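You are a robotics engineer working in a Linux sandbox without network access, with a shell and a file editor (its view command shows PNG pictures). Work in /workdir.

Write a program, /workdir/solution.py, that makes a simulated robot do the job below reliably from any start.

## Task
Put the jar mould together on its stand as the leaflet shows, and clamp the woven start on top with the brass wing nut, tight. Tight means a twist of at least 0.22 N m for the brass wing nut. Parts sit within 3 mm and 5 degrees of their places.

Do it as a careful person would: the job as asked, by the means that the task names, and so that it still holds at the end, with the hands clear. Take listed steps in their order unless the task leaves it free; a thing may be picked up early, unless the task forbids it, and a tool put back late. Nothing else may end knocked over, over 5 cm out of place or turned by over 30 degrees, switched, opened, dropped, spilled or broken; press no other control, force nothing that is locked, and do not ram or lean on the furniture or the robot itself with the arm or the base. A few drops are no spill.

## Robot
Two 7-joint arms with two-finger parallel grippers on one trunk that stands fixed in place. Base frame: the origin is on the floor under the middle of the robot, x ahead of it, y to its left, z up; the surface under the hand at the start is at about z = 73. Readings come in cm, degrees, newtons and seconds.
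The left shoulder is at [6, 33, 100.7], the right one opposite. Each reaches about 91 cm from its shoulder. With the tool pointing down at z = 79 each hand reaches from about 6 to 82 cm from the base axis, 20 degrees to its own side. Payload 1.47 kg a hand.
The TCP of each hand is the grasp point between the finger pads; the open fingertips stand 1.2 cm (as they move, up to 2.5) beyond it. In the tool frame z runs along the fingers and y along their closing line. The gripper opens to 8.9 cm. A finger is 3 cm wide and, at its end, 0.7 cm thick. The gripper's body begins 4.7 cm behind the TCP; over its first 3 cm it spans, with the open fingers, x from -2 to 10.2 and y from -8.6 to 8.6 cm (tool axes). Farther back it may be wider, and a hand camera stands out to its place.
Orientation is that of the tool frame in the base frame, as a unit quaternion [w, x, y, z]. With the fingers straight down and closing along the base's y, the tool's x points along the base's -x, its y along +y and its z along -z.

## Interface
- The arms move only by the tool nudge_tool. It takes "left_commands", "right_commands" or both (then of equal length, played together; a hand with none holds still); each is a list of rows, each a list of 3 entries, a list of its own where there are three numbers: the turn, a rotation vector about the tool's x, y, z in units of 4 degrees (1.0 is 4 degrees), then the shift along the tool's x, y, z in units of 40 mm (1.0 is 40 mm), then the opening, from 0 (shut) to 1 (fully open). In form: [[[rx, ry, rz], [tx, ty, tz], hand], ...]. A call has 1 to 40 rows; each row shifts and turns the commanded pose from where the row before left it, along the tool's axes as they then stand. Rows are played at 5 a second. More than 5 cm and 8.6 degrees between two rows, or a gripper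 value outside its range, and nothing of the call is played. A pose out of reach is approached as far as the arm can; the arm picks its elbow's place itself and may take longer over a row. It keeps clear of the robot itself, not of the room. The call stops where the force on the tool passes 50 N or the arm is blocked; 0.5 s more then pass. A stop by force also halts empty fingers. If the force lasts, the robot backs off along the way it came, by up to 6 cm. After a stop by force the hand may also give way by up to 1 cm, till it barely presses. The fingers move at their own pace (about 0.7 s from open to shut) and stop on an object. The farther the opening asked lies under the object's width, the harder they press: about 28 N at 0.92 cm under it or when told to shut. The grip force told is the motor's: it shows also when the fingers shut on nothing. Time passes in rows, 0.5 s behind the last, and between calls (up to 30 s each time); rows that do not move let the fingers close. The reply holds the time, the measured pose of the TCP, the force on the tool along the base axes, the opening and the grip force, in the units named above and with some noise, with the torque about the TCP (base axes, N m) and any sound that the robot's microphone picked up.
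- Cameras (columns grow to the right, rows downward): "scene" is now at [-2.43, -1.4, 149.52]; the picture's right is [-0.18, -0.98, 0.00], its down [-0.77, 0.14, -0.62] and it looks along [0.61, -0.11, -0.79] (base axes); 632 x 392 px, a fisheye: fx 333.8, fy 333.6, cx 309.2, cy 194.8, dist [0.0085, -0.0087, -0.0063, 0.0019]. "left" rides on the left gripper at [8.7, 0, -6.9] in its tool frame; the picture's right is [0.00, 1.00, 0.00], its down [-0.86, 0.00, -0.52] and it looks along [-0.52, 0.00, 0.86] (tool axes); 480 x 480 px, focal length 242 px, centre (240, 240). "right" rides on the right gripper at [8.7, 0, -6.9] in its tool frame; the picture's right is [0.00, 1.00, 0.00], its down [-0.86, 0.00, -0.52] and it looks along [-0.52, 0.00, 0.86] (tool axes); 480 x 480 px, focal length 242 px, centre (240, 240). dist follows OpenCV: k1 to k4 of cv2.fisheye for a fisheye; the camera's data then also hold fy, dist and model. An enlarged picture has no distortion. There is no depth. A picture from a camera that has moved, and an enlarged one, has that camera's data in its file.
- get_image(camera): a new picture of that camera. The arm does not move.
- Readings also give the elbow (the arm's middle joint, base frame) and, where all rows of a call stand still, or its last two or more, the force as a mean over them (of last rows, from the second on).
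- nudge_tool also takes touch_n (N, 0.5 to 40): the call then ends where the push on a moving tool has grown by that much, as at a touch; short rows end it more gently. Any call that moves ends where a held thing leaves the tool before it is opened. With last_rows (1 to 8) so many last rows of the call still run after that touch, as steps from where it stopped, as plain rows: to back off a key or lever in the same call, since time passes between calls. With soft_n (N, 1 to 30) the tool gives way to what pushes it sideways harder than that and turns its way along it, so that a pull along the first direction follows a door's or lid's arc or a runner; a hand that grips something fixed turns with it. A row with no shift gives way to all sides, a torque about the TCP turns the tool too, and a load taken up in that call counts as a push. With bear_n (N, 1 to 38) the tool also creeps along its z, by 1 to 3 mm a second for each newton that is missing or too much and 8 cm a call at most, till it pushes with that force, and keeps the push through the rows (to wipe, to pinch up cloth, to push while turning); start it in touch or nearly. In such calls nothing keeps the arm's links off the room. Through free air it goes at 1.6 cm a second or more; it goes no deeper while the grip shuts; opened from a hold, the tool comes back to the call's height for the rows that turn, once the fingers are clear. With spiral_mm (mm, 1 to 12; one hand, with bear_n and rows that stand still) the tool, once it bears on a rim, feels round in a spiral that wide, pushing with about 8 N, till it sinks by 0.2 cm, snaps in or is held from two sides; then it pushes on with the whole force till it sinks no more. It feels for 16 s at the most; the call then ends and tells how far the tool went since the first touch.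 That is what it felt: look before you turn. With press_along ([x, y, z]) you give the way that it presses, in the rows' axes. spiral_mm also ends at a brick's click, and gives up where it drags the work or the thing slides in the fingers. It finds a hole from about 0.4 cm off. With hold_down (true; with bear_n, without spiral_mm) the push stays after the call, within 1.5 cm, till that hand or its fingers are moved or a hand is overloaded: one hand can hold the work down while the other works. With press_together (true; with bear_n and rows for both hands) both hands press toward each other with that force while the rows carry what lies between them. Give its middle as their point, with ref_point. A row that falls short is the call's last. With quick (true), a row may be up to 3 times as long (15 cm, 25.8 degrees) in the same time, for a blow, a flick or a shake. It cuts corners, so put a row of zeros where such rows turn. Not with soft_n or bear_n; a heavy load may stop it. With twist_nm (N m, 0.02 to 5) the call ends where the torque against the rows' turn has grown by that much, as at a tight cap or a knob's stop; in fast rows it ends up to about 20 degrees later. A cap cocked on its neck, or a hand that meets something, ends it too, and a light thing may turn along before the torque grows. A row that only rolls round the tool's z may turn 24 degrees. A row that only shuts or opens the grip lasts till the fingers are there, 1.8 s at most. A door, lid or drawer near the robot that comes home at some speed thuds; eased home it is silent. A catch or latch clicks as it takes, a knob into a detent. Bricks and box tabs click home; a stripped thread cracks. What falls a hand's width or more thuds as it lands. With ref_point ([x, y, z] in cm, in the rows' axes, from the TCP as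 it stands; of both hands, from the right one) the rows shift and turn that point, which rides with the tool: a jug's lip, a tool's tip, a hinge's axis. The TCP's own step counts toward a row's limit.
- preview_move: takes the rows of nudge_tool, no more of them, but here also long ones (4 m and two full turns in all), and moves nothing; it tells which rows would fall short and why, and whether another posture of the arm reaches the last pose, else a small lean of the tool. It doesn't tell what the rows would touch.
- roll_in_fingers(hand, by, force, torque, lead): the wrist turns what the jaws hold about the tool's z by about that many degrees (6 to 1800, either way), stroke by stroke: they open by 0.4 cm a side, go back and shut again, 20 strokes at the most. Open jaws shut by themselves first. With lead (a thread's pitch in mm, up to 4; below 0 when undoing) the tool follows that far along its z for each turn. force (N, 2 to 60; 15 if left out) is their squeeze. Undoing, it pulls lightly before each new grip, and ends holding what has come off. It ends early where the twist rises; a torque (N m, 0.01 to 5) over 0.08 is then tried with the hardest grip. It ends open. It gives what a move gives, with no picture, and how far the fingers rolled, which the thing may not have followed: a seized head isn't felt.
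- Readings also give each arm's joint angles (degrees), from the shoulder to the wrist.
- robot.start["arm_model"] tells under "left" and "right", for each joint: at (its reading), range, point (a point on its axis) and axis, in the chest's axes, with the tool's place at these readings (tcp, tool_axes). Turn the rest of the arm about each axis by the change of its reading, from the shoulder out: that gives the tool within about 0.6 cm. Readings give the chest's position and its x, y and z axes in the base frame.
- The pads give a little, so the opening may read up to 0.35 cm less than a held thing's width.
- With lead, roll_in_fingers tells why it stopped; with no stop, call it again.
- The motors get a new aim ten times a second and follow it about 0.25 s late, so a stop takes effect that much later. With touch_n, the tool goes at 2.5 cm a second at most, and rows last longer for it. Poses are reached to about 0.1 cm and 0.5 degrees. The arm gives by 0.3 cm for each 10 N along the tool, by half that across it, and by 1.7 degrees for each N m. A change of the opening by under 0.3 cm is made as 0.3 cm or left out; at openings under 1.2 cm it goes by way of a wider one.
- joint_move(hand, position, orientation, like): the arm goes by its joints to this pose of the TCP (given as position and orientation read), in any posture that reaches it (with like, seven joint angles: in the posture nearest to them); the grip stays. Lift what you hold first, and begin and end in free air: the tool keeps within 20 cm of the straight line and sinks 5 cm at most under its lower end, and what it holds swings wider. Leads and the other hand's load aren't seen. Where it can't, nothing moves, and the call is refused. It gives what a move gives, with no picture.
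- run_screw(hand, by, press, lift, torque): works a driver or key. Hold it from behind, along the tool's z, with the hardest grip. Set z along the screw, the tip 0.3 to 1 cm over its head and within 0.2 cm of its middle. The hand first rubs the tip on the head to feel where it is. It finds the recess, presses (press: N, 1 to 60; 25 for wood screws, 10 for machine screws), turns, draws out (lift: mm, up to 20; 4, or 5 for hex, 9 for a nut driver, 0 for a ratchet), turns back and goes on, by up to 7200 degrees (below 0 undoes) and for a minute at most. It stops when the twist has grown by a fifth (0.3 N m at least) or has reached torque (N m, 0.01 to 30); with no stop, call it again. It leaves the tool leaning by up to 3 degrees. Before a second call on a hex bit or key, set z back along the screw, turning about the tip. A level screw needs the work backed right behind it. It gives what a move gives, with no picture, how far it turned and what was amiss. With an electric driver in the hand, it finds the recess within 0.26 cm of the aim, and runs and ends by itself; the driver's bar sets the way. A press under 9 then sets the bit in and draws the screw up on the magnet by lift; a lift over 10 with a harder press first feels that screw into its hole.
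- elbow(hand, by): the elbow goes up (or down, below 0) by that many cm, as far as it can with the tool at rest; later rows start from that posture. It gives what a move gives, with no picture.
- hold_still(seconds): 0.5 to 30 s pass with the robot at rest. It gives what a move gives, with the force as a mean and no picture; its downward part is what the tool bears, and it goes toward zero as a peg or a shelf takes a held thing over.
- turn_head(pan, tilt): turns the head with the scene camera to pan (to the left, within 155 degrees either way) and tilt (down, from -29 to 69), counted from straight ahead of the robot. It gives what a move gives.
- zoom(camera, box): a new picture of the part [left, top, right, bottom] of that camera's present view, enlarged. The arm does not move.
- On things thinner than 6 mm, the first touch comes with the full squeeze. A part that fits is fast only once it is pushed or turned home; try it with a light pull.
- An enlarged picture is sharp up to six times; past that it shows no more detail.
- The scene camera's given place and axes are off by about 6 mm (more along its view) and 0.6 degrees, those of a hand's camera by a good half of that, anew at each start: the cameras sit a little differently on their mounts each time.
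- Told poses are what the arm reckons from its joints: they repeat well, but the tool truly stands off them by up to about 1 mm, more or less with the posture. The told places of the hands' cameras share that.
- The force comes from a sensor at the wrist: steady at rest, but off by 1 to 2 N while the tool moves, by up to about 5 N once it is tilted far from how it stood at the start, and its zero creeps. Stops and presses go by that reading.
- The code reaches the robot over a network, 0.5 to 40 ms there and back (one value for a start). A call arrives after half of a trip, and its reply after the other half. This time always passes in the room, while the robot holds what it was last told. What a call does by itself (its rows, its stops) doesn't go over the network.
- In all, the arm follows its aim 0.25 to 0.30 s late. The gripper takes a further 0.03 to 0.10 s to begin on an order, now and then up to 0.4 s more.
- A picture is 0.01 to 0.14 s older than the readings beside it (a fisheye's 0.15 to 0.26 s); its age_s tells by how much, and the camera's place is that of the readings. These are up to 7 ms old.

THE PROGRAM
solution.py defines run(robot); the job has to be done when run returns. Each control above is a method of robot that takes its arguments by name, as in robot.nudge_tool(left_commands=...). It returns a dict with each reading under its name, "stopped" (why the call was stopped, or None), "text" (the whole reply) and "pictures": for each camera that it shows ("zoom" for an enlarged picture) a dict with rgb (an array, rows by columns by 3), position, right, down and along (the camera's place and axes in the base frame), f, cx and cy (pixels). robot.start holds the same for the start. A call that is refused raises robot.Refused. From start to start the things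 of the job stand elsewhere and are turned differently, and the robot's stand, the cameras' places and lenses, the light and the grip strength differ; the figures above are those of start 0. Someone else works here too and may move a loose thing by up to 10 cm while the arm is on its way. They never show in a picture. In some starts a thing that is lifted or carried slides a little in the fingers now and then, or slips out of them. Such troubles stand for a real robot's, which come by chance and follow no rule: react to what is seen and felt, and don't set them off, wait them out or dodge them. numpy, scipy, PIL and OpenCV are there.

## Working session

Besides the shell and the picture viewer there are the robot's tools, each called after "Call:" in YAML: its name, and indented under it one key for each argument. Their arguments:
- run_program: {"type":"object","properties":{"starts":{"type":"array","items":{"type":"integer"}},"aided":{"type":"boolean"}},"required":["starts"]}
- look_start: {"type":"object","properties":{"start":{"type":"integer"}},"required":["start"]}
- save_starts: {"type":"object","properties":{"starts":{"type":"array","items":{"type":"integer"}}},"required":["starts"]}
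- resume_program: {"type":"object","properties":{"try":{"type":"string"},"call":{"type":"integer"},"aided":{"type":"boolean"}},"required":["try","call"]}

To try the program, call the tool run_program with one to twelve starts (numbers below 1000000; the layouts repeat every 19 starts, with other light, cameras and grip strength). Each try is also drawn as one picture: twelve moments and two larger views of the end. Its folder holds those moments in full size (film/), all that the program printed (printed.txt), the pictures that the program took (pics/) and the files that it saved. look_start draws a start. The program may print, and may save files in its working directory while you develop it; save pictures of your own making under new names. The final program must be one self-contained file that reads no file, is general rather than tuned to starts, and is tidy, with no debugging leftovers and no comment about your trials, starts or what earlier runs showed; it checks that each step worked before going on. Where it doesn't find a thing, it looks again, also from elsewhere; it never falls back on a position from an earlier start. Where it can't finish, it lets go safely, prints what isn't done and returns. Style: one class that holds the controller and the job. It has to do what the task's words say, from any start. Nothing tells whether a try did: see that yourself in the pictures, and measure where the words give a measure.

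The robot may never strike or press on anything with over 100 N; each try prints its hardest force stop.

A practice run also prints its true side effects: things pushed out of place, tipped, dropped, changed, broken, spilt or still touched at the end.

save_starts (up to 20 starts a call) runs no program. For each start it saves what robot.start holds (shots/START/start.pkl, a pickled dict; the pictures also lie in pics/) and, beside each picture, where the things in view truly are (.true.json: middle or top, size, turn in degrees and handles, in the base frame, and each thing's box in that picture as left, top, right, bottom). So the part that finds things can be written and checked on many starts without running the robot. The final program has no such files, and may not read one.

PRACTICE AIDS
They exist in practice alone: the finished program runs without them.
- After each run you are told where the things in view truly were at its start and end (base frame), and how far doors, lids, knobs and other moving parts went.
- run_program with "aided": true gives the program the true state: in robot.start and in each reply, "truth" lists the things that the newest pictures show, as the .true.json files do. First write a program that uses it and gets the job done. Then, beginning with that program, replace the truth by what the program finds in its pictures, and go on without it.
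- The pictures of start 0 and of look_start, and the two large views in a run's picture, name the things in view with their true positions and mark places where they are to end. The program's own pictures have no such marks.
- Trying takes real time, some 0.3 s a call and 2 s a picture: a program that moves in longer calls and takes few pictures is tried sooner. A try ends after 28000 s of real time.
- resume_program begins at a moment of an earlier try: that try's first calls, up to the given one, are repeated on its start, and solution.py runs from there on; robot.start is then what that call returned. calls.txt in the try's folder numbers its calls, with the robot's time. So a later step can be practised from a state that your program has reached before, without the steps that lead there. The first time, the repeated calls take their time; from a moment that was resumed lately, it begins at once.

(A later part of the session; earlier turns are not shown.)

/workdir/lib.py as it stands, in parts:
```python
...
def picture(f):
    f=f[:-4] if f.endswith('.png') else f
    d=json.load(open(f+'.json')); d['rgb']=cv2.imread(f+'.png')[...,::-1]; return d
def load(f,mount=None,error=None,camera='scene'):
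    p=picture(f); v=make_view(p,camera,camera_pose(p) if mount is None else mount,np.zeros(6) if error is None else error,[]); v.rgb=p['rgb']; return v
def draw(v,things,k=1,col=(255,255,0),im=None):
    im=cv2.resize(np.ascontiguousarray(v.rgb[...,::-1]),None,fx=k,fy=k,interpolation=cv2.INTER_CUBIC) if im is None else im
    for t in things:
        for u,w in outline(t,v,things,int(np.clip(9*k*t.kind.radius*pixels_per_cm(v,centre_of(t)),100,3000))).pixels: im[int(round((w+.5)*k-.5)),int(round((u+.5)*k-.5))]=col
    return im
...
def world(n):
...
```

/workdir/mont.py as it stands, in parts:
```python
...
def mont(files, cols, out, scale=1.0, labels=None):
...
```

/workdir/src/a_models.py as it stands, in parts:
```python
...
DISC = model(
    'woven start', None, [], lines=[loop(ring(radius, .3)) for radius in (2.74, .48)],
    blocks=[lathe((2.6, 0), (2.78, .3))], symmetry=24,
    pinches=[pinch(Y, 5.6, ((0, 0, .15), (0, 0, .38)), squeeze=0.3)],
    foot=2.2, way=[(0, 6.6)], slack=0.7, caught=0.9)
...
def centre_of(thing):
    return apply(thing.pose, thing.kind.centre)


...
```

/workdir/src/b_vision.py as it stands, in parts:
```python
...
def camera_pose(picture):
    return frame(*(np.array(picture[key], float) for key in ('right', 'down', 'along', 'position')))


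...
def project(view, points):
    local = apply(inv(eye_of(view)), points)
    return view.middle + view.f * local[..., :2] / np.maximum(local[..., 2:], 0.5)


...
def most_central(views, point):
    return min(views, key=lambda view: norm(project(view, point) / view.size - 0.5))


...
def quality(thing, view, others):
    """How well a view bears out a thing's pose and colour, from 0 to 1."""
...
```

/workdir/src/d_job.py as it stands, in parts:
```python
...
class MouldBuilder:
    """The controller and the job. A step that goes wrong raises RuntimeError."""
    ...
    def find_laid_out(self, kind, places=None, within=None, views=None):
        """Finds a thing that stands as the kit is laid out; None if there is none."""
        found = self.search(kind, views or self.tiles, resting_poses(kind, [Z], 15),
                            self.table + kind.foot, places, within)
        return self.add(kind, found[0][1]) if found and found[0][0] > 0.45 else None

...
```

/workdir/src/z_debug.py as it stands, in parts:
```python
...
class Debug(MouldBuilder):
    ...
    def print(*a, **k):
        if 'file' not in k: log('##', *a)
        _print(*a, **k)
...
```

```bash
cd /workdir && sed -n 1,330p src/d_job.py
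```

```text
# ---------------------------------------------------------------- the job

PARTS = (WIDE, NARROW, CORE, HOOP, DISC, NUT)
PLAIN = Record(way=[(0, 2.9)], slack=0.0, caught=0.9)      # the way to or from the table or a rack
PARK = {hand: pose((24, 50 * side, 112), 90 * side * Z) @ pose(turn=180 * Y)
        for hand, side in SIDE.items()}
PARK_JOINTS = [18, -57, -30, 125.5, -25.5, 106, -96]
EXTRA_MOVE = 3.0          # what it costs to set a part down on the way and take it anew
GOOD_FIT = 0.55
TIGHT = 0.34              # N m, with a margin over what is asked


class MouldBuilder:
    """The controller and the job. A step that goes wrong raises RuntimeError."""

    def __init__(self, robot):
        self.robot, self.state = robot, robot.start
        self.errors = {camera: np.zeros(6) for camera in ('scene', *HANDS)}
        self.gaps = {hand: robot.start[hand + '_finger_gap'] for hand in HANDS}
        self.grips = {kind.name: list_grips(kind) for kind in PARTS}
        self.failures = Counter()
        self.table = 73.0
        self.things, self.tiles, self.holes, self.seats = [], [], [], []
        self.stand = self.held = self.lens = None
        self.tight = False

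    # ------------------------------------------------------------ moving

    def call(self, control, **arguments):
        try:
            self.state = {**self.state, **getattr(self.robot, control)(**arguments)}
        except self.robot.Refused as refusal:
            raise RuntimeError(f'{control} was refused: {refusal}') from refusal
        if self.held:
            self.held.part.pose = self.tool(self.held.hand) @ self.held.at
        return self.state

    def tool(self, hand):
        w, x, y, z = self.state[hand + '_orientation']
        return frame(*Rotation.from_quat([x, y, z, w]).as_matrix().T, self.state[hand + '_position'])

    def gap(self, hand):
        return self.state[hand + '_finger_gap']

    def play(self, hand, rows, **options):
        """Plays rows and tells whether something stopped them."""
        for first in range(0, len(rows), 40):
            self.call('nudge_tool', **{hand + '_commands': rows[first:first + 40]}, **options)
            stopped = self.state['stopped'] or ''
            if self.held and ('left the tool' in stopped or self.gap(hand) < self.held.gap - 0.2):
                self.lose_hold()
            if stopped:
                return True
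        return False

    def lose_hold(self):
        part, self.held = self.held.part, None
        self.things = self.others(part)
        raise RuntimeError(f'the {part.kind.name} slipped out of the fingers')

    def follow(self, hand, poses, step, turn, **options):
        rows = rows_through(self.tool(hand), poses, self.gaps[hand] / FULL_GAP, step, turn)
        return self.play(hand, rows, **options)

    def feel(self, hand, shift, touch, step=0.5):
        """Shifts the tool slowly and tells whether it touched something."""
        return self.follow(hand, [moved(self.tool(hand), shift)], step, 4, touch_n=touch)

    def set_gap(self, hand, gap):
        gap = float(np.clip(gap, 0, FULL_GAP))
        if gap != self.gaps[hand]:
            self.gaps[hand] = gap
            self.play(hand, [[[0, 0, 0], [0, 0, 0], gap / FULL_GAP]] * 3)

    def settle(self, hand, goal):
        """A short move that brings the tool, or the origin of what it holds, exactly to its place."""
        point = self.held.at[:3, 3] if self.held else np.zeros(3)
        touched = self.follow(hand, [goal], 0.5, 2, touch_n=6)
        for _ in range(2):
            miss = (apply(goal, point) - apply(self.tool(hand), point)).round(1)
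            if miss.any() and not touched:
                touched = self.feel(hand, miss, 6)
        if touched or norm(apply(goal, point) - apply(self.tool(hand), point)) > 0.3:
            raise RuntimeError(f'the {hand} hand is kept from its place')

    def others(self, *excepted):
        return [thing for thing in self.things if all(thing is not one for one in excepted)]

    def maps(self, *excepted):
        return height_maps(self.others(*excepted), self.table)

    def in_reach(self, hand, goals):
        """Whether the arm can go through these tool poses, one after the other."""
        marks = coordinates(hand, np.array([self.tool(hand), *goals]))
        poses = tool_at(hand, np.vstack([between(a, b, 14) for a, b in zip(marks, marks[1:])]))
        rows = rows_through(self.tool(hand), poses, self.gaps[hand] / FULL_GAP, 40, 120)
        try:
            return 'every row is in reach' in self.robot.preview_move(
                **{hand + '_commands': rows[:40]})['text']
        except self.robot.Refused:
            return False

    def travel(self, hand, goal):
        """Takes the hand and its load to a tool pose, round whatever is in the way."""
        load = apply(self.held.at, self.held.part.kind.cloud) if self.held else np.zeros((0, 3))
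        maps = self.maps(self.held and self.held.part)
        for level in (2, 1) if self.held else (3, 1):
            route = find_route(maps, hand, self.tool(hand), goal, self.gap(hand), load, level)
            if route is not None:
                break
        else:
            raise RuntimeError(f'there is no free way for the {hand} hand')
        stopped = self.follow(hand, route, 3, 8)
        if stopped or norm((self.tool(hand) - goal)[:3, 3]) > 1.5:
            raise RuntimeError(f'the {hand} hand did not get through')

    def park(self, hand):
        """Takes an arm out of the way and out of the head's view."""
        if np.allclose(self.state[hand + '_joint angles'], PARK_JOINTS, atol=12):
            return
        if self.stand:
            with suppress(RuntimeError):
                self.travel(hand, PARK[hand])
        if not np.allclose(self.state[hand + '_joint angles'], PARK_JOINTS, atol=12):
            rise = 106 - self.tool(hand)[2, 3]
            if rise > 0:
                self.feel(hand, rise * Z, 10)
            x, y, z, w = Rotation.from_matrix(PARK[hand][:3, :3]).as_quat().tolist()
            self.call('joint_move', hand=hand, position=PARK[hand][:3, 3].tolist(),
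                      orientation=[w, x, y, z], like=PARK_JOINTS)

    def make_room_for(self, hand):
        self.park(HANDS[hand == 'left'])

    # ------------------------------------------------------------ looking

    def zoom(self, camera, pixel, half, size):
        left, top = np.clip(pixel - half, 0, np.subtract(size, 2 * half)).astype(int).tolist()
        box = [left, top, left + 2 * half, top + 2 * half]
        return self.call('zoom', camera=camera, box=box)['pictures']['zoom']

    def scene_view(self, point, half=95):
        """An enlarged picture from the head's camera, so many of its pixels round a point."""
        lens, mount = self.lens, camera_pose(self.lens)
        matrix = np.array([[lens['f'], 0, lens['cx']], [0, lens['fy'], lens['cy']], [0, 0, 1]])
        pixel = cv2.fisheye.projectPoints(apply(inv(mount), point).reshape(1, 1, 3), np.zeros(3),
                                          np.zeros(3), matrix, np.array(lens['dist']))[0].ravel()
        picture = self.zoom('scene', pixel, half, lens['rgb'].shape[1::-1])
        return make_view(picture, 'scene', mount, self.errors['scene'], [])

    def hand_view(self, hand, points, margin=1.0):
        """An enlarged picture from a hand's camera that takes in these points."""
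        local = apply(inv(self.tool(hand) @ HAND_CAMERA), points)
        depth = local[:, 2:].clip(2)
        pixels, spare = 240 + 242 * local[:, :2] / depth, 242 * margin / depth
        low, high = (pixels - spare).min(0).clip(0, 480), (pixels + spare).max(0).clip(0, 480)
        picture = self.zoom(hand, (low + high) / 2, int(max(40, *(high - low) / 2)), (480, 480))
        return make_view(picture, hand, camera_pose(picture), self.errors[hand],
                         finger_things(self.tool(hand), self.gap(hand)))

    def look_at(self, hand, thing, margin=1.0):
        return self.hand_view(hand, apply(thing.pose, thing.kind.cloud), margin)

    def refit(self, thing, views, shift, turn, axes=np.eye(4)):
        """Corrects a thing's pose by about so much and tells how well the views bear it out."""
        prior, results = belief(thing, shift, turn, axes), []
        for first in range(3):
            thing.pose = prior.pose
            fit([prior], views, self.things, (0.1, 0.05, 0.025, 0.012, 0.012)[first:])
            results.append((np.mean([quality(thing, view, self.things) for view in views]), thing.pose))
        goodness, thing.pose = max(results, key=lambda result: result[0])
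        return goodness

    def survey(self):
        """Parks the arms and pictures the table with the head's camera."""
        for hand in HANDS:
            self.park(hand)
        self.call('turn_head', pan=0, tilt=52)
        self.lens = self.call('get_image', camera='scene')['pictures']['scene']
        self.tiles = [self.scene_view((55, y, self.table + 3)) for y in (-48, -12, 24)]

    def viewpoints(self, hand, thing, away):
        """The tool poses from which a hand's camera sees a thing from so far, with their costs."""
        turns = np.array([pose(turn=azimuth * Z) @ pose(turn=(180 - tilt) * Y)
                          for azimuth in range(0, 360, 15) for tilt in (-30, -15, 0, 15, 30)])
        tools = moved(turns, centre_of(thing) - apply(turns, apply(HAND_CAMERA, away * Z)))
        costs = strain(hand, tools, 2.0)
        costs[~is_free(self.maps(), 3, hand, tools, finger_points(FULL_GAP, 0))] = np.inf
        tools, costs = tools[np.isfinite(costs)], costs[np.isfinite(costs)]
        points = apply(thing.pose, thing.kind.skin[::8])
        seen = [in_sight(thing, points, eye, self.things).mean()
                for eye in apply(tools, HAND_CAMERA[:3, 3])]
        return tools, costs + 8 * (1 - np.array(seen))

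    def go_round(self, hand, thing, away, count):
        """Takes a hand's camera to up to so many unlike viewpoints on a thing, pausing at each."""
        self.make_room_for(hand)
        tools, costs = self.viewpoints(hand, thing, away)
        unlike = np.full(len(tools), 100.0)
        for _ in range(3 * count):
            if not count or not np.isfinite(costs).any():
                return
            way = distance(coordinates(hand, tools), coordinates(hand, self.tool(hand)))
            best = np.argmin(0.5 * costs + way / 40 - unlike / 25)
            costs[best] = np.inf
            if self.in_reach(hand, [tools[best]]):
                self.travel(hand, tools[best])
                unlike = np.minimum(unlike, angle_between(tools[:, :3, 0], tools[best, :3, 0])
                                    + angle_between(tools[:, :3, 2], tools[best, :3, 2]))
                count -= 1
                yield

    # ------------------------------------------------------------ finding things

    def search(self, kind, views, poses, floor=None, places=None, within=None):
        """Likely poses of a kind, on a floor or on whatever is there, by quality; the best first."""
        height = np.mean([apply(T, kind.centre)[2] for T in poses])
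        maps, found = self.maps(), []
        for view in views:
            points = places or [
                ray_point(view, spot, floor + height) if floor else landing(view, spot, maps, height)
                for spot in coloured_spots(kind, view, self.things, 5)]
            here = [np.append(point[:2], floor or max(point[2] - height, self.table))
                    for point in points if most_central(views, point) is view]
            found += sightings(kind, view, self.things, here, poses, within or 0.5 * kind.radius + 2.5)
        return sorted(found, key=lambda f: -f[0])

    def add(self, kind, T):
        self.things.append(Record(kind=kind, pose=T))
        return self.things[-1]

    def all_of(self, *kinds):
        return [thing for thing in self.things if any(thing.kind is kind for kind in kinds)]

    def find_laid_out(self, kind, places=None, within=None, views=None):
        """Finds a thing that stands as the kit is laid out; None if there is none."""
        found = self.search(kind, views or self.tiles, resting_poses(kind, [Z], 15),
                            self.table + kind.foot, places, within)
        return self.add(kind, found[0][1]) if found and found[0][0] > 0.45 else None

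    def find_kit(self):
        """Finds the stand, the racks with their staves and what else is in plain view."""
        self.things, self.stand = [], None
        stand = self.find_laid_out(STAND)
        racks = []
        for kind in (NARROW, WIDE):
            staves = [centre_of(stave) for _ in range(3) if (stave := self.find_laid_out(kind))]
            racks.append(staves and self.find_laid_out(RACK, [np.mean(staves, 0)], 17 - 5 * len(staves)))
        if not (stand and all(racks)):
            raise RuntimeError('the stand and its racks are not in view')
        leftward = centre_of(racks[1]) - centre_of(racks[0])
        stand.pose = max(twins(STAND, stand.pose), key=lambda T: T[:3, 1] @ leftward)
        behind = apply(stand.pose, (25, 0, 10))
        self.find_laid_out(LEAFLET, [behind], 20, [self.scene_view(behind, 190)])
        self.stand = stand
        self.find_laid_out(CORE)
        self.find_laid_out(HOOP)
        if disc := self.find_laid_out(DISC):
            self.find_laid_out(BOARD, [centre_of(disc)], 6)

    def calibrate(self):
        """Corrects all cameras and all poses together, from several looks at the same things."""
        views = list(self.tiles)
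        known = self.others(*self.all_of(LEAFLET))
        for hand in HANDS:
            self.set_gap(hand, FULL_GAP)
            for _ in self.go_round(hand, self.stand, 33, 4):
                wide, close = (self.look_at(hand, self.stand, margin) for margin in (99, 1))
                line_up(wide, known)
                fixed = [belief(thing, 0.001, 0.001) for thing in known]
                fit(fixed, [wide], self.things, (0.2, 0.1, 0.05), wobble=2)
                close.nudge += wide.nudge
                views += [wide, close]
        fit([belief(thing, (3, 3, 0.3), (0.2, 0.2, 5)) for thing in known], views, self.things,
            (0.1, 0.07, 0.05, 0.025, 0.012, 0.012), wobble=0.06, cameras={v.camera for v in views})
        if min(quality(self.stand, view, self.things) for view in views[-1:len(self.tiles):-2]) < 0.4:
            raise RuntimeError('the looks at the stand do not agree')
        self.table = self.stand.pose[2, 3] - STAND_HEIGHT
        self.holes = [stave.pose[:3, 3] for stave in self.all_of(WIDE, NARROW)]
        for disc in self.all_of(DISC):
            self.add(PEG, pose(disc.pose[:3, 3]))
        return views

    def inspect(self, part):
        """Looks at a part from two sides and works out how it lies; tells whether it is there."""
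        kind, centre = part.kind, centre_of(part)
        hand = min(HANDS, key=lambda hand: norm(SHOULDER[hand] - centre))
        self.set_gap(hand, FULL_GAP)
        views = [self.hand_view(hand, centre[None], kind.radius + 3)
                 for _ in self.go_round(hand, part, 2 * kind.radius + 18, 2)]
        guess, self.things = part.pose, self.others(part)
        poses = resting_poses(kind, kind.rests, 15)
        found = [self.search(kind, [view], poses, places=[centre])[:5] for view in views]
        guesses = [guess]
        if len(found) == 2 and all(found):
            centres = [[apply(T, kind.centre) for _, T in some] for some in found]
            meeting = crossing(views, np.array([some[0] for some in centres]))
            for view, some, points in zip(views, found, centres):
                for (_, T), point in zip(some, points):
                    ray = unit(point - eye_of(view)[:3, 3])
                    guesses += [T, moved(T, ray * ((meeting - point) @ ray))]
        self.things.append(part)
        best = 0, guess
        for part.pose in guesses if views else ():
            fit([belief(part, 1, 10)], views, self.things, (0.15, 0.1, 0.05))
            best = max(best, (self.refit(part, views, 1, 10), part.pose), key=lambda b: b[0])
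        part.pose = best[1]
        return best[0] > GOOD_FIT

    def outlooks(self):
        """Sets of views that between them cover the table: the head's first, then the hands'."""
        yield self.tiles
        yield [self.scene_view((x, y, self.table)) for x, y in (
            (30, -40), (30, 10), (55, 60), (55, -80))]
        for x, y in ((0, 0), (15, 22), (15, -22), (-14, 22), (-14, -22), (5, 45), (5, -45)):
            spot = Record(kind=DISC, pose=moved(self.stand.pose, (x, y, -2)))
            hand = min(HANDS, key=lambda hand: norm(SHOULDER[hand] - centre_of(spot)))
            self.set_gap(hand, FULL_GAP)
            for _ in self.go_round(hand, spot, 32, 2):
                yield [self.look_at(hand, spot, 99)]

    def locate(self, kind):
        """Finds a part that may lie anywhere and any way up."""
        poses = resting_poses(kind, kind.rests, 15)
        for views in self.outlooks():
            tried = []
            for goodness, T in self.search(kind, views, poses):
                centre = apply(T, kind.centre)
                if goodness > 0.3 and len(tried) < 2 and all(norm(centre - c) > 4 for c in tried):
```

```bash
cd /workdir && sed -n 331,700p src/d_job.py; cat src/z_debug.py
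```

```text
                    tried.append(centre)
                    part = self.add(kind, T)
                    if self.inspect(part):
                        return part
                    self.things = self.others(part)
        raise RuntimeError(f'the {kind.name} is nowhere to be seen')

    def find_missing(self):
        for kind in PARTS:
            for _ in range(sum(seat.kind is kind for seat in self.seats) - len(self.all_of(kind))):
                self.locate(kind)

    def take_stock(self):
        """Forgets the parts that the head's camera does not see where they were."""
        self.survey()
        for part in self.all_of(*PARTS):
            view = most_central(self.tiles, centre_of(part))
            if outline(part, view, self.things, 100).share > 0.35:
                trial = Record(kind=part.kind, pose=part.pose)
                others = self.others(part)
                fit([belief(trial, 0.1, 1)], [view], others, (0.025, 0.012))
                if quality(trial, view, others) < 0.45 and not self.inspect(part):
                    self.things = others

    # ------------------------------------------------------------ planning

    def lay_out_seats(self):
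        """The parts' places on the stand, in the leaflet's order."""
        places = [(kind, pose(SOCKET_RADIUS * heading(angle), angle * Z))
                  for kind, angles in ((WIDE, (270, 30, 150)), (NARROW, (90, 330, 210)))
                  for angle in angles]
        places += [(kind, pose(z * Z)) for kind, z in (
            (CORE, 0), (HOOP, 10), (DISC, 11.75), (NUT, 12.95))]
        self.seats = [Record(kind=kind, pose=self.stand.pose @ T) for kind, T in places]

    def sits(self, part, seat):
        off = (part.pose - seat.pose)[:3, 3]
        if part.kind is NUT:
            return norm(off[:2]) < 0.5 and -1.2 < off[2] < 0.4 and part.pose[2, 2] > 0.99
        axes = (2, 0) if part.kind.symmetry == 1 else (2,)
        return (norm(off) < 0.3
                and all(angle_between(part.pose[:3, i], seat.pose[:3, i]) < 4.5 for i in axes))

    def is_seated(self, part):
        return any(self.sits(part, seat) for seat in self.seats if seat.kind is part.kind)

    def open_seats(self):
        return [seat for seat in self.seats
                if not any(self.sits(part, seat) for part in self.all_of(seat.kind))]

    def rests(self, part, maps):
        """Poses in which a part can be set down on the way, by place and twin."""
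        kind = part.kind
        spots = self.stand.pose[:3, 3] + np.mgrid[-21:16:3, -45:46:3, :1].reshape(3, -1).T
        spots[:, 2] = self.table
        rounds = spots[:, None] + np.vstack([ring(r * (kind.radius + 3), 0) for r in (0.2, 0.6, 1)])
        bare = np.any([shows_table(view, rounds) for view in self.tiles], axis=0)
        spots = spots[(bare & (room(maps, 1, rounds) > -1)).all(1)]
        if len(spots):
            wishes = apply(self.stand.pose, [(-14, -15, 0), (-14, 0, 0), (-14, 15, 0)])
            spots = spots[np.unique(norm(spots - wishes[:, None], axis=2).argmin(1))]
        if kind.symmetry > 1:
            poses = [pose(spot, a * Z) for spot in spots for a in range(0, 360 // kind.symmetry, 30)]
        else:
            free = [hole for hole in self.holes if (room(maps, 0, hole + ring(4.5, 0.5)) > 0).all()]
            poses = [pose(hole, a * Z) for hole in free for a in range(0, 360, 30)]
        poses += [moved(T, spot - apply(T, kind.centre) * (1, 1, 0))
                  for spot in spots for T in resting_poses(kind, kind.lying, 30)]
        return np.array([twins(kind, T)[::1 + kind.symmetry // 12] for T in poses])

    def moves(self, part, seat):
        """The moves that take a part to its seat or to a rest on the way there, the best first."""
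        kind, grips, maps = part.kind, self.grips[part.kind.name], self.maps(part)
        starts, goals = twins(kind, part.pose), twins(kind, seat.pose)
        if kind is NUT:
            goals = twins(DISC, seat.pose)
        own, picks, puts, found = {}, {}, {}, []

        def offer(hand, ends, poses, manner):
            costs = own[hand] + picks[hand].min(1) + ends.min(1)
            found.extend((costs[i], hand, i, poses[ends[i].argmin()], manner)
                         for i in best_of_groups(grips, costs))

        for hand in HANDS:
            own[hand] = grips.cost + [self.failures[kind.name, hand, group] for group in grips.group]
            picks[hand] = grip_costs(maps, hand, grips, starts, PLAIN)
            puts[hand] = grip_costs(maps, hand, grips, goals, kind)
            if kind is NUT:
                roll = coordinates(hand, goals @ grips.tool[:, None])[..., 5]
                puts[hand][~grips.plain[:, None] | (roll > -100)] = np.inf
            offer(hand, puts[hand], goals, kind)
        rests = self.rests(part, maps)
        if len(rests) and min((f[0] for f in found), default=np.inf) > EXTRA_MOVE + 1:
            stays = {hand: grip_costs(maps, hand, grips, rests.reshape(-1, 4, 4), PLAIN)
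                     .reshape(-1, *rests.shape[:2]) for hand in HANDS}
            onward = np.full(len(rests), np.inf)
            for hand in HANDS * 2:
                stay = stays[hand].min(2)
                ends = own[hand] + np.minimum(puts[hand].min(1), (stay + onward).min(1))
                onward = np.minimum(onward, EXTRA_MOVE + (ends[:, None] + stay).min(0))
            for hand in HANDS:
                offer(hand, (stays[hand] + onward[:, None]).reshape(len(grips.cost), -1),
                      rests.reshape(-1, 4, 4), PLAIN)
        return [Record(cost=cost, hand=hand, start=starts[picks[hand][i].argmin()], goal=goal,
                       manner=manner, grip=Record(**{key: row[i] for key, row in vars(grips).items()}))
                for cost, hand, i, goal, manner in sorted(found, key=lambda f: f[0])]

    # ------------------------------------------------------------ handling

    def grasp(self, hand, part, grip, width, aim):
        self.set_gap(hand, aim)
        if not -0.25 < self.gap(hand) - width < 0.3 or self.state[hand + '_grip_force'] < 8:
            raise RuntimeError(f'the fingers did not get the {part.kind.name}')
        self.held = Record(hand=hand, part=part, grip=grip, gap=self.gap(hand),
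                           at=inv(self.tool(hand)) @ part.pose)

    def pick(self, hand, part, grip):
        """Takes a part and lifts it clear."""
        back = pose(-(grip.depth + STAND_OFF) * Z)
        self.set_gap(hand, grip.gap)
        self.travel(hand, part.pose @ grip.tool @ back)
        before = part.pose
        if self.refit(part, [self.look_at(hand, part)], (0.5, 0.5, 0.06), (0.5, 0.5, 4)) < GOOD_FIT:
            self.things = self.others(part)
            raise RuntimeError(f'the {part.kind.name} is not where it was')
        grasp = part.pose @ grip.tool
        self.settle(hand, grasp @ back)
        if self.feel(hand, (grasp - self.tool(hand))[:3, 3], 4):
            if norm((grasp - self.tool(hand))[:3, 3]) > 0.4:
                raise RuntimeError(f'the fingers met something on their way to the {part.kind.name}')
            self.feel(hand, 0.2 * Z, 10)
        self.grasp(hand, part, grip, grip.width, grip.width - grip.squeeze)
        self.held.at[1, 3] = inv(grip.tool)[1, 3]
        maps, cloud = self.maps(part), apply(part.pose, part.kind.cloud)
        rise = max(2.5, 0.8 - room(maps, 0, cloud).min())
        if self.feel(hand, rise * Z, 12):
            raise RuntimeError(f'the {part.kind.name} does not come free')
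        self.check_hold()

    def check_hold(self):
        """Looks how the part sits in the fingers now; tells how far it has slid."""
        held = self.held
        view, before = self.look_at(held.hand, held.part), held.part.pose
        if self.refit(held.part, [view], (0.4, 0.03, 0.4), (1, 5, 1), self.tool(held.hand)) < 0.4:
            raise RuntimeError(f'the {held.part.kind.name} is not as it was in the fingers')
        held.at = inv(self.tool(held.hand)) @ held.part.pose
        return norm(apply(held.part.pose - before, held.part.kind.cloud), axis=1).max()

    def seeming_offset(self, hand, point):
        """How far off a point on the stand looks from where the hand is, by the stand and the mould."""
        view = self.hand_view(hand, point + np.vstack([ring(3.5, 0), 1.5 * Z]), 0.5)
        told = eye_of(view)
        seated = [part for part in self.all_of(WIDE, NARROW, CORE, HOOP) if self.is_seated(part)]
        fit([belief(self.stand, 0.001, 0.001)] + [belief(part, (0.1, 0.1, 0.03), 0.5) for part in seated],
            [view], self.things, (0.025, 0.012, 0.006, 0.006), wobble=0.1)
        return apply(told @ inv(eye_of(view)), point) - point

    def put(self, goal, manner):
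        """Carries the part to a pose and lowers it by touch, feeling round if it stops too high."""
        hand, part, held = self.held.hand, self.held.part, self.held
        stations = [moved(goal, offset_from(goal, offset)) for offset in manner.way]
        self.travel(hand, stations[0] @ inv(held.at))
        self.check_hold()
        if manner is not PLAIN:
            landmark = goal[:3, 3] + (13 * Z if manner is CORE else 0)
            offset = self.seeming_offset(hand, landmark)
            goal, *stations = (moved(T, offset) for T in (goal, *stations))
        for station in stations[:-1]:
            self.settle(hand, station @ inv(held.at))
        maps = self.maps(part)
        for aside in (0 * Z, *ring(0.17, 0, range(0, 360, 60))):
            self.settle(hand, moved(stations[-1], aside) @ inv(held.at))
            heights = np.arange(0, manner.slack + 0.05, 0.1)
            tools = np.array([moved(goal, z * Z) @ inv(held.at) for z in heights])
            blocked = ~is_free(maps, 0, hand, tools, finger_points(held.grip.gap, held.grip.width))
            lowest = max(heights[blocked & (heights > 0.15)], default=-0.4)
            self.feel(hand, (goal[2, 3] + lowest - part.pose[2, 3]) * Z, 3.5, 0.3)
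            if part.pose[2, 3] - goal[2, 3] < manner.caught:
                return
            self.feel(hand, (stations[-1] - part.pose)[2, 3] * Z, 12)
            self.check_hold()
        raise RuntimeError(f'the {part.kind.name} does not go into its place')

    def release(self):
        """Opens the fingers and draws them back."""
        held, self.held = self.held, None
        self.set_gap(held.hand, held.grip.gap)
        self.feel(held.hand, -(held.grip.depth + STAND_OFF) * self.tool(held.hand)[:3, 2], 8)

    def bring(self, part, seat):
        """Takes a part to its seat, or one move nearer to it."""
        for move in self.moves(part, seat)[:25]:
            grip, hand = move.grip, move.hand
            self.make_room_for(hand)
            gate = moved(move.goal, offset_from(move.goal, move.manner.way[0]))
            if self.in_reach(hand, np.array([move.start, gate, move.goal]) @ grip.tool):
                break
        else:
            raise RuntimeError(f'no hand can take the {part.kind.name} where it belongs')
        self.failures[part.kind.name, hand, grip.group] += 1
        part.pose = move.start
        self.pick(hand, part, grip)
        self.put(move.goal, move.manner)
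        if move.manner is NUT:
            self.turn_nut(hand, ref_point=self.held.at[:3, 3].tolist())
        self.release()
        if move.manner is not NUT:
            part.pose = move.goal
        spread = (0.3, 2) if move.manner is PLAIN else ((0.1, 0.1, 0.3), 0.7)
        if self.refit(part, [self.look_at(hand, part)], *spread) < 0.4:
            raise RuntimeError(f'the {part.kind.name} is not where it was put')
        self.failures[part.kind.name, hand, grip.group] -= 1

    # ------------------------------------------------------------ the wing nut

    def roll(self, hand, angle, step, **options):
        """Rolls the tool about its own axis; a positive angle tightens a nut."""
        count = int(np.ceil(abs(angle) / step))
        row = [[0, 0, angle / count / 4], [0, 0, 0], self.gaps[hand] / FULL_GAP]
        return self.play(hand, [row] * count, **options)

    def turn_nut(self, hand, **options):
        """Turns the held nut as far as the wrist can, under a light push; tells whether it bound."""
        angle = 120 - coordinates(hand, self.tool(hand))[5]
        return self.roll(hand, angle, 10, bear_n=3, twist_nm=0.1, **options)

    def twist(self, hand):
        self.play(hand, [[[0, 0, 0], [0, 0, 0], self.gaps[hand] / FULL_GAP]] * 3)
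        return self.state[hand + '_wrist_torque'][2]

    def wing_grasp(self, hand, nut, centre):
        """The upright tool pose on the nut's wings from which the wrist can make half a turn."""
        along = unit(nut.pose[:3, 0] * (1, 1, 0))
        at = np.append(centre[:2], nut.pose[2, 3] + 1.35 + tip_reach(0.4))
        tools = np.array([frame(x, np.cross(-Z, x), -Z, at) for x in (along, -along)])
        return tools[abs(coordinates(hand, tools)[:, 5] + 60).argmin()]

    def tighten(self):
        """Runs the nut down in half turns and tightens it by the wrist's torque reading."""
        nut, = self.all_of(NUT)
        centre = self.stand.pose[:3, 3]
        hand = min(HANDS, key=lambda hand: strain(hand, self.wing_grasp(hand, nut, centre))
                   + 0.01 * norm(self.tool(hand)[:3, 3] - centre))
        self.make_room_for(hand)
        self.set_gap(hand, 5.9)
        self.travel(hand, moved(self.wing_grasp(hand, nut, centre), 2.5 * Z))
        if self.refit(nut, [self.look_at(hand, nut)], 0.2, (0.3, 0.3, 15)) < 0.4:
            self.things = self.others(nut)
            raise RuntimeError('the wing nut is not on the rod')
        centre, top = nut.pose[:3, 3], nut.pose[2, 3]
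        grip = Record(gap=2.5, depth=1.0)
        for stroke in range(24):
            self.settle(hand, self.wing_grasp(hand, nut, centre))
            zero = self.twist(hand)
            self.grasp(hand, nut, grip, 0.4, 0)
            if self.turn_nut(hand):
                for step in range(15):
                    twist = self.twist(hand) - zero
                    self.tight = twist > TIGHT
                    if self.tight or twist < 0.012 * step:
                        break
                    self.roll(hand, 3, 1.5)
            if self.tight:
                return self.release()
            if stroke > 5 and top - nut.pose[2, 3] < 0.03 * stroke:
                self.release()
                raise RuntimeError('the wing nut does not take the thread')
            self.held = None
            self.set_gap(hand, 5.9)
            self.roll(hand, -180, 20)
        raise RuntimeError('the wing nut does not come tight')

    # ------------------------------------------------------------ the whole

    def assemble(self):
        for _ in range(30):
            self.find_missing()
            seats = self.open_seats()
            if not seats:
                return
            seat = seats[0]
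            loose = [part for part in self.all_of(seat.kind) if not self.is_seated(part)]
            self.bring(min(loose, key=lambda part: norm(centre_of(part) - centre_of(seat))
                           + 50 * (part.pose[2, 2] > 0.9)), seat)
        raise RuntimeError('the parts do not stay in their places')

    def back_off(self):
        """Sets down what is held and raises the hands."""
        if self.held:
            self.feel(self.held.hand, -30 * Z, 3)
            self.release()
        for hand in HANDS:
            tool = self.tool(hand)
            if tool[2, 3] < self.table + 22:
                self.set_gap(hand, max(self.gaps[hand], self.gap(hand) + 1))
                self.feel(hand, -3 * tool[:3, 2], 8)
                self.feel(hand, (self.table + 22 - self.tool(hand)[2, 3]) * Z, 8)

    def do_job(self):
        for attempt in range(12):
            try:
                if attempt:
                    self.back_off()
                if self.seats:
                    self.take_stock()
                else:
                    self.survey()
                    self.find_kit()
                    self.calibrate()
                    self.lay_out_seats()
                self.assemble()
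                if not self.tight:
                    self.tighten()
                for hand in HANDS:
                    self.park(hand)
                print('The mould is together and the wing nut is tight.')
                return
            except RuntimeError as trouble:
                print(f'Trouble: {trouble}.')
        print('Not done:', ', '.join(seat.kind.name for seat in self.open_seats()) or 'everything')


def run(robot):
    MouldBuilder(robot).do_job()


import time as _time, pickle as _pickle
_log = open('log.txt', 'w')
def log(*a):
    print(*a, file=_log, flush=True)
def _draw(v, things, k=1):
    im = np.ascontiguousarray(v.rgb[..., ::-1]).copy()
    for t in things:
        for u, w in outline(t, v, [x for x in _B.things if x.pose is not t.pose], 500).pixels: im[int(round(w)), int(round(u))] = (255, 255, 0)
    return im
_make_view = make_view
def make_view(picture, *a):
    v = _make_view(picture, *a); v.rgb = picture['rgb']; return v
def _p(T):
    f = lambda v, n: ','.join('%g' % (round(x, n) + 0) for x in v)
    return '(%s) ' % f(T[:3, 3], 2) + ('yaw%.0f' % np.degrees(np.arctan2(T[1, 0], T[0, 0])) if T[2, 2] > .998 else 'z(%s) x(%s)' % (f(T[:3, 2], 2), f(T[:3, 0], 2)))
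_NAMES = {'wide stave': 'wide', 'narrow stave': 'narrow', 'core': 'core', 'hoop': 'neck hoop', 'woven start': 'woven jar', 'wing nut': 'wing nut'}
class Debug(MouldBuilder):
    n = 0; calls = 0; quiet = False
    def t(self): return '[%d %.0fs]' % (self.calls, self.state['time'])
    def call(self, control, **kw):
        self.calls += 1
        r = super().call(control, **kw)
        if r.get('stopped'):
            h = 'left' if 'left_commands' in kw else 'right'
            log('     stop', self.t(), r['stopped'][11:60].replace(' hand): the force on the tool', ''), r[h + '_finger_gap'], self.held.part.pose[:3, 3].round(2) if self.held else r[h + '_position'])
        if r.get('truth'): self.truth = r['truth']
        return r
    def in_reach(self, hand, goals):
        self.calls += 1
        ok = super().in_reach(hand, goals)
        if not ok: log('     not in reach', hand, coordinates(hand, np.array(goals)).round(2).tolist())
        return ok
    def true(self, thing):
        c = [t for t in getattr(self, 'truth', []) if _NAMES.get(thing.kind.name, '?') in t['name']]
        if not c: return ''
        t = min(c, key=lambda t: norm(t['centre'] - centre_of(thing)))
        return 'TRUE %s yaw %s tilt %s' % (t['centre'], t['yaw'], t['tilt'])
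    def save(self, tag, views, things):
        self.n += 1
        cv2.imwrite('d%03d_%s.jpg' % (self.n, tag), np.hstack([cv2.resize(_draw(v, things), (480, 480)) for v in views]))
        return 'd%03d' % self.n
    def refit(self, thing, views, *a):
        b = thing.pose; q = super().refit(thing, views, *a)
        if not self.quiet:
            log('   refit', self.t(), self.save(thing.kind.name[:4], views, [thing]), 'q %.2f' % q, 'd', (centre_of(thing) - apply(b, thing.kind.centre)).round(2), turn_between(b, thing.pose).round(1), 'at', thing.pose[:3, 3].round(2), self.true(thing))
        return q
    def hand_view(self, *a):
        self.last_views = getattr(self, 'last_views', [])[-1:] + [super().hand_view(*a)]
        return self.last_views[-1]
    def inspect(self, part):
        self.quiet = True; b = part.pose
        try: ok = super().inspect(part)
        finally: self.quiet = False
        log(' inspect', self.t(), part.kind.name, ok, self.save('insp', self.last_views, [part]), [round(float(quality(part, v, self.things)), 2) for v in self.last_views], 'from', _p(b), 'to', _p(part.pose), self.true(part))
        return ok
    def calibrate(self):
        views = super().calibrate()
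        log('calibrated', self.t(), {k: e.round(2).tolist() for k, e in self.errors.items()}, 'nudges', np.abs([v.nudge for v in views]).max(0).round(2))
        log('   ', ' | '.join('%s %s' % (t.kind.name[:4], t.pose[:3, 3].round(2).tolist()) for t in self.things), 'yaw', turn_between(np.eye(4), self.stand.pose).round(2))
        cv2.imwrite('calib.jpg', np.vstack([np.hstack([_draw(v, self.things) for v in views[3 + k::2]]) for k in (0, 1)]))
    def seeming_offset(self, hand, point):
        d = super().seeming_offset(hand, point); log('   offset', d.round(2), self.save('stand', self.last_views[-1:], [self.stand] + [p for p in self.all_of(*PARTS) if self.is_seated(p)])); return d
    def moves(self, part, seat):
        m = super().moves(part, seat); self.last_moves = m; return m
    def pick(self, hand, part, grip):
        m = [m for m in self.last_moves if m.grip is grip][0]
        log('PICK', self.t(), part.kind.name, hand, 'group', grip.group, 'depth %.2f cost %.1f' % (grip.depth, m.cost), _p(part.pose), '->', 'REST' if m.manner is PLAIN else 'seat', _p(m.goal))
        super().pick(hand, part, grip); log('   held gap', self.held.gap)
    def put(self, goal, manner):
        super().put(goal, manner); log('   put', self.t(), (self.held.part.pose - goal)[:3, 3].round(2), self.state[self.held.hand + '_wrist_force'])
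    def twist(self, hand):
        t = super().twist(hand); log('     twist', t, self.tool(hand)[:3, 3], self.gap(hand), self.state[hand + '_wrist_force'], self.state[hand + '_joint angles'][6]); return t
    def back_off(self):
        import sys, traceback
        log('BACK OFF', self.t()); super().back_off()
def run(robot):
    global _B, print
    _print = print
    def print(*a, **k):
        if 'file' not in k: log('##', *a)
        _print(*a, **k)
    _B = Debug(robot); t = _time.process_time()
    _B.do_job(); log('END', _B.t(), 'cpu %.0f' % (_time.process_time() - t))
```

```bash
cd /workdir && cat lib.py t3.py t6.py mont.py; ls runs
```

```text
import json,pickle,glob,time,sys,os
exec(''.join(open(f).read() for f in sorted(glob.glob('/workdir/src/[a-y]_*.py'))))
from mont import mont
def picture(f):
    f=f[:-4] if f.endswith('.png') else f
    d=json.load(open(f+'.json')); d['rgb']=cv2.imread(f+'.png')[...,::-1]; return d
def load(f,mount=None,error=None,camera='scene'):
    p=picture(f); v=make_view(p,camera,camera_pose(p) if mount is None else mount,np.zeros(6) if error is None else error,[]); v.rgb=p['rgb']; return v
def draw(v,things,k=1,col=(255,255,0),im=None):
    im=cv2.resize(np.ascontiguousarray(v.rgb[...,::-1]),None,fx=k,fy=k,interpolation=cv2.INTER_CUBIC) if im is None else im
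    for t in things:
        for u,w in outline(t,v,things,int(np.clip(9*k*t.kind.radius*pixels_per_cm(v,centre_of(t)),100,3000))).pixels: im[int(round((w+.5)*k-.5)),int(round((u+.5)*k-.5))]=col
    return im
LAY={0:(54,-12),1:(69,-7),11:(69,-7),2:(59,-17),3:(49,-12),4:(54,-17),8:(54,-17),9:(54,-17),5:(49,-2),6:(59,-12),7:(64,-22),10:(54,-22),17:(54,-22),12:(49,-17),13:(64,-17),14:(59,-7),15:(49,-7),16:(64,-12),18:(54,-12)}
def world(n):
    S=np.array([*LAY[n%19],0.]); tr=json.load(open(f'/workdir/shots/{n%19}/pics/000_scene.true.json'))['things']
    g=lambda k:[t for t in tr if k in t['name']][0]
    W=[Record(kind=STAND,pose=pose(S+76.45*Z))]
    for k,s in ((WIDE,1),(NARROW,-1)):
        W+=[Record(kind=k,pose=pose(S+(5,s*y,75),180*Z)) for y in (17,26.5,36)]+[Record(kind=RACK,pose=pose(S+(5.4,s*26.5,75)))]
    W+=[Record(kind=BOARD,pose=pose(S+(-11,-24,73))),Record(kind=PEG,pose=pose(S+(-11,-20,75.2))),Record(kind=DISC,pose=pose(S+(-11,-20,75.2)))]
    W+=[Record(kind=k,pose=pose([*g(nm)['centre'][:2],73])) for k,nm in ((CORE,'core'),(HOOP,'neck hoop'))]
    t=g('wing nut'); T=pose(turn=t['yaw']*Z)@pose(turn=t['tilt']*X)
    W+=[Record(kind=NUT,pose=moved(T,np.array(t['centre'])-apply(T,NUT.centre)) if t['tilt'] else pose([*t['centre'][:2],73.75],t['yaw']*Z))]
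    return W
from lib import *
class R: start={'left_finger_gap':8.9,'right_finger_gap':8.9}
B=MouldBuilder(R)
for n in map(int,sys.argv[1:]) if sys.argv[1:] else (19,20,22,24,26,28,29,31,33,34,35,37):
    D=f'runs/022_start{n}/pics/'; m=camera_pose(picture(D+'005_scene')); e=np.zeros(6)
    B.tiles=[load(D+f'00{i}_zoom',m,e) for i in (7,8,9)]; W=world(n); full=load(D+'006_zoom',m,e)
    B.scene_view=lambda *a: full
    t=time.time()
    try: B.find_kit()
    except RuntimeError as x: print(x)
    out=[]
    for th in B.things:
        c=[w for w in W if w.kind is th.kind]; v=full if th.kind is LEAFLET else most_central(B.tiles,centre_of(th))
        q=quality(th,v,B.things)
        if c:
            w=min(c,key=lambda w:norm(centre_of(w)-centre_of(th))); a=min(norm(turn_between(T,th.pose)) for T in twins(w.kind,w.pose))
            out.append(f'{th.kind.name[:3]} {q:.2f}/{norm(centre_of(w)-centre_of(th)):.1f}/{a:.0f}')
        else: out.append(f'lea {q:.2f} {(th.pose[:2,3]-LAY[n%19]).round()}')
    print(n,round(time.time()-t),' '.join(out))
mont([draw(v,B.things) for v in B.tiles[::-1]]+[draw(full,B.things)],2,'v/a.png',.9)
from lib import *
class R: start={'left_finger_gap':8.9,'right_finger_gap':8.9}
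B=MouldBuilder(R)
def setup(n):
    B.things=world(n); B.stand=B.things[0]; B.lay_out_seats(); B.holes=[s.pose[:3,3] for s in B.all_of(WIDE,NARROW)]; B.tiles=[None]
    S=B.stand.pose[:3,3]
    B.add(LEAFLET,pose((S[0]+26,S[1],73)))
    sys.modules['lib'].shows_table=lambda v,p:(p[...,0]>S[0]-25)&(abs(p[...,1]-S[1])<50)
def desc(m,part):
    g=m.grip; a=m.start@g.tool; b=m.goal@g.tool
    return f"{part.kind.name[:3]}:{m.hand[0]}{g.group}{'*' if m.manner is PLAIN else ''}={m.cost:.1f}"
if __name__=='__main__':
  for n in map(int,sys.argv[1:]) if sys.argv[1:] else range(19):
    setup(n); out=[]; t=time.time(); tr=0
    for seat in B.seats:
        for k in range(4):
            loose=[p for p in B.all_of(seat.kind) if not B.is_seated(p)]
            part=min(loose,key=lambda p:norm(centre_of(p)-centre_of(seat)))
            ms=B.moves(part,seat)
            if not ms: out.append(part.kind.name+' NONE'); part.pose=seat.pose; break
            m=ms[0]; out.append(desc(m,part)); t1=time.time()
            g=m.grip; part.pose=m.start; back=pose(-(g.depth+STAND_OFF)*Z)
            if find_route(B.maps(),m.hand,PARK[m.hand],m.start@g.tool@back,g.gap,np.zeros((0,3)),3) is None: out[-1]+='!in'
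            gate=moved(m.goal,offset_from(m.goal,m.manner.way[0]))
            if find_route(B.maps(part),m.hand,moved(m.start@g.tool,2.5*Z),gate@g.tool,g.width,apply(inv(g.tool),part.kind.cloud),2) is None: out[-1]+='!carry'
            tr+=time.time()-t1; part.pose=m.goal
            if m.manner is not PLAIN: break
    print(n,round(time.time()-t),round(tr),' '.join(out))
import cv2, numpy as np, sys
def mont(files, cols, out, scale=1.0, labels=None):
    ims=[cv2.imread(f) if isinstance(f,str) else f for f in files]
    h=max(i.shape[0] for i in ims); w=max(i.shape[1] for i in ims)
    rows=(len(ims)+cols-1)//cols
    M=np.zeros((rows*h,cols*w,3),np.uint8)
    for k,i in enumerate(ims):
        i=i.copy()
        lab = labels[k] if labels else (files[k].split('/')[-1] if isinstance(files[k],str) else str(k))
        cv2.putText(i,lab,(5,18),0,0.55,(0,255,255),1,cv2.LINE_AA)
        M[k//cols*h:k//cols*h+i.shape[0],k%cols*w:k%cols*w+i.shape[1]]=i
    if scale!=1: M=cv2.resize(M,None,fx=scale,fy=scale,interpolation=cv2.INTER_AREA)
    cv2.imwrite(out,M)
if __name__=='__main__':
    mont(sys.argv[4:],int(sys.argv[2]),sys.argv[1],float(sys.argv[3]))
002_start0
003_start0
004_start0
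004_start12
004_start9
005_start0
006_start0
007_start0
008_start0
009_start0
010_start5
011_start5
012_start5
013_start5
014_start0
014_start10
014_start12
014_start14
014_start15
014_start17
014_start2
014_start3
014_start4
014_start6
014_start8
014_start9
015_start15
016_start15
017_start15
018_start15
019_start15
020_start15
021_start0
022_start19
022_start20
022_start22
022_start24
022_start26
022_start28
022_start29
022_start31
022_start33
022_start34
022_start35
022_start37
023_start15
024_start15
025_start15
```

```bash
cd /workdir && export OMP_NUM_THREADS=1 OPENBLAS_NUM_THREADS=1 && cat > t8.py <<'E'
from lib import *
class R: start={'left_finger_gap':8.9,'right_finger_gap':8.9}
B=MouldBuilder(R); ims=[]
for n in (19,20,22,24,26,28,29,31,33,34,35,37):
    D=f'runs/022_start{n}/pics/'; m=camera_pose(picture(D+'005_scene')); e=np.zeros(6)
    B.tiles=[load(D+f'00{i}_zoom',m,e) for i in (7,8,9)]; W=world(n)
    B.things=[]
    d=B.find_laid_out(DISC)
    if d is None: print(n,'none'); continue
    v=most_central(B.tiles,centre_of(d)); q=quality(d,v,B.things)
    w=[w for w in W if w.kind is DISC][0]
    print(n,round(q,2),(centre_of(d)-centre_of(w)).round(1))
    u=project(v,centre_of(d)).astype(int); im=draw(v,[d],4); raw=draw(v,[],4)
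    ims+= [raw[max(0,4*u[1]-120):4*u[1]+120,max(0,4*u[0]-120):4*u[0]+120], im[max(0,4*u[1]-120):4*u[1]+120,max(0,4*u[0]-120):4*u[0]+120]]
mont(ims,6,'v/a.png',1)
E
python3 t8.py
```

```text
19 0.87 [-0.4 -0.8  0.3]
20 0.89 [-0.2  0.1  0.3]
22 0.57 [-0.9  0.9 -0.1]
24 0.9 [-1.6 -0.5  0.5]
26 0.49 [-1.9 -0.  -0.1]
28 0.91 [-0.8  2.   0.2]
29 0.86 [ 38.1 109.4   0. ]
31 0.89 [-1.2  1.3  0.2]
33 0.82 [-0.4  0.5  0.5]
34 0.8 [ 0.5 -0.9  0.1]
35 0.7 [ 36.5 103.9   0. ]
37 0.89 [-1.1  1.   0.4]
```

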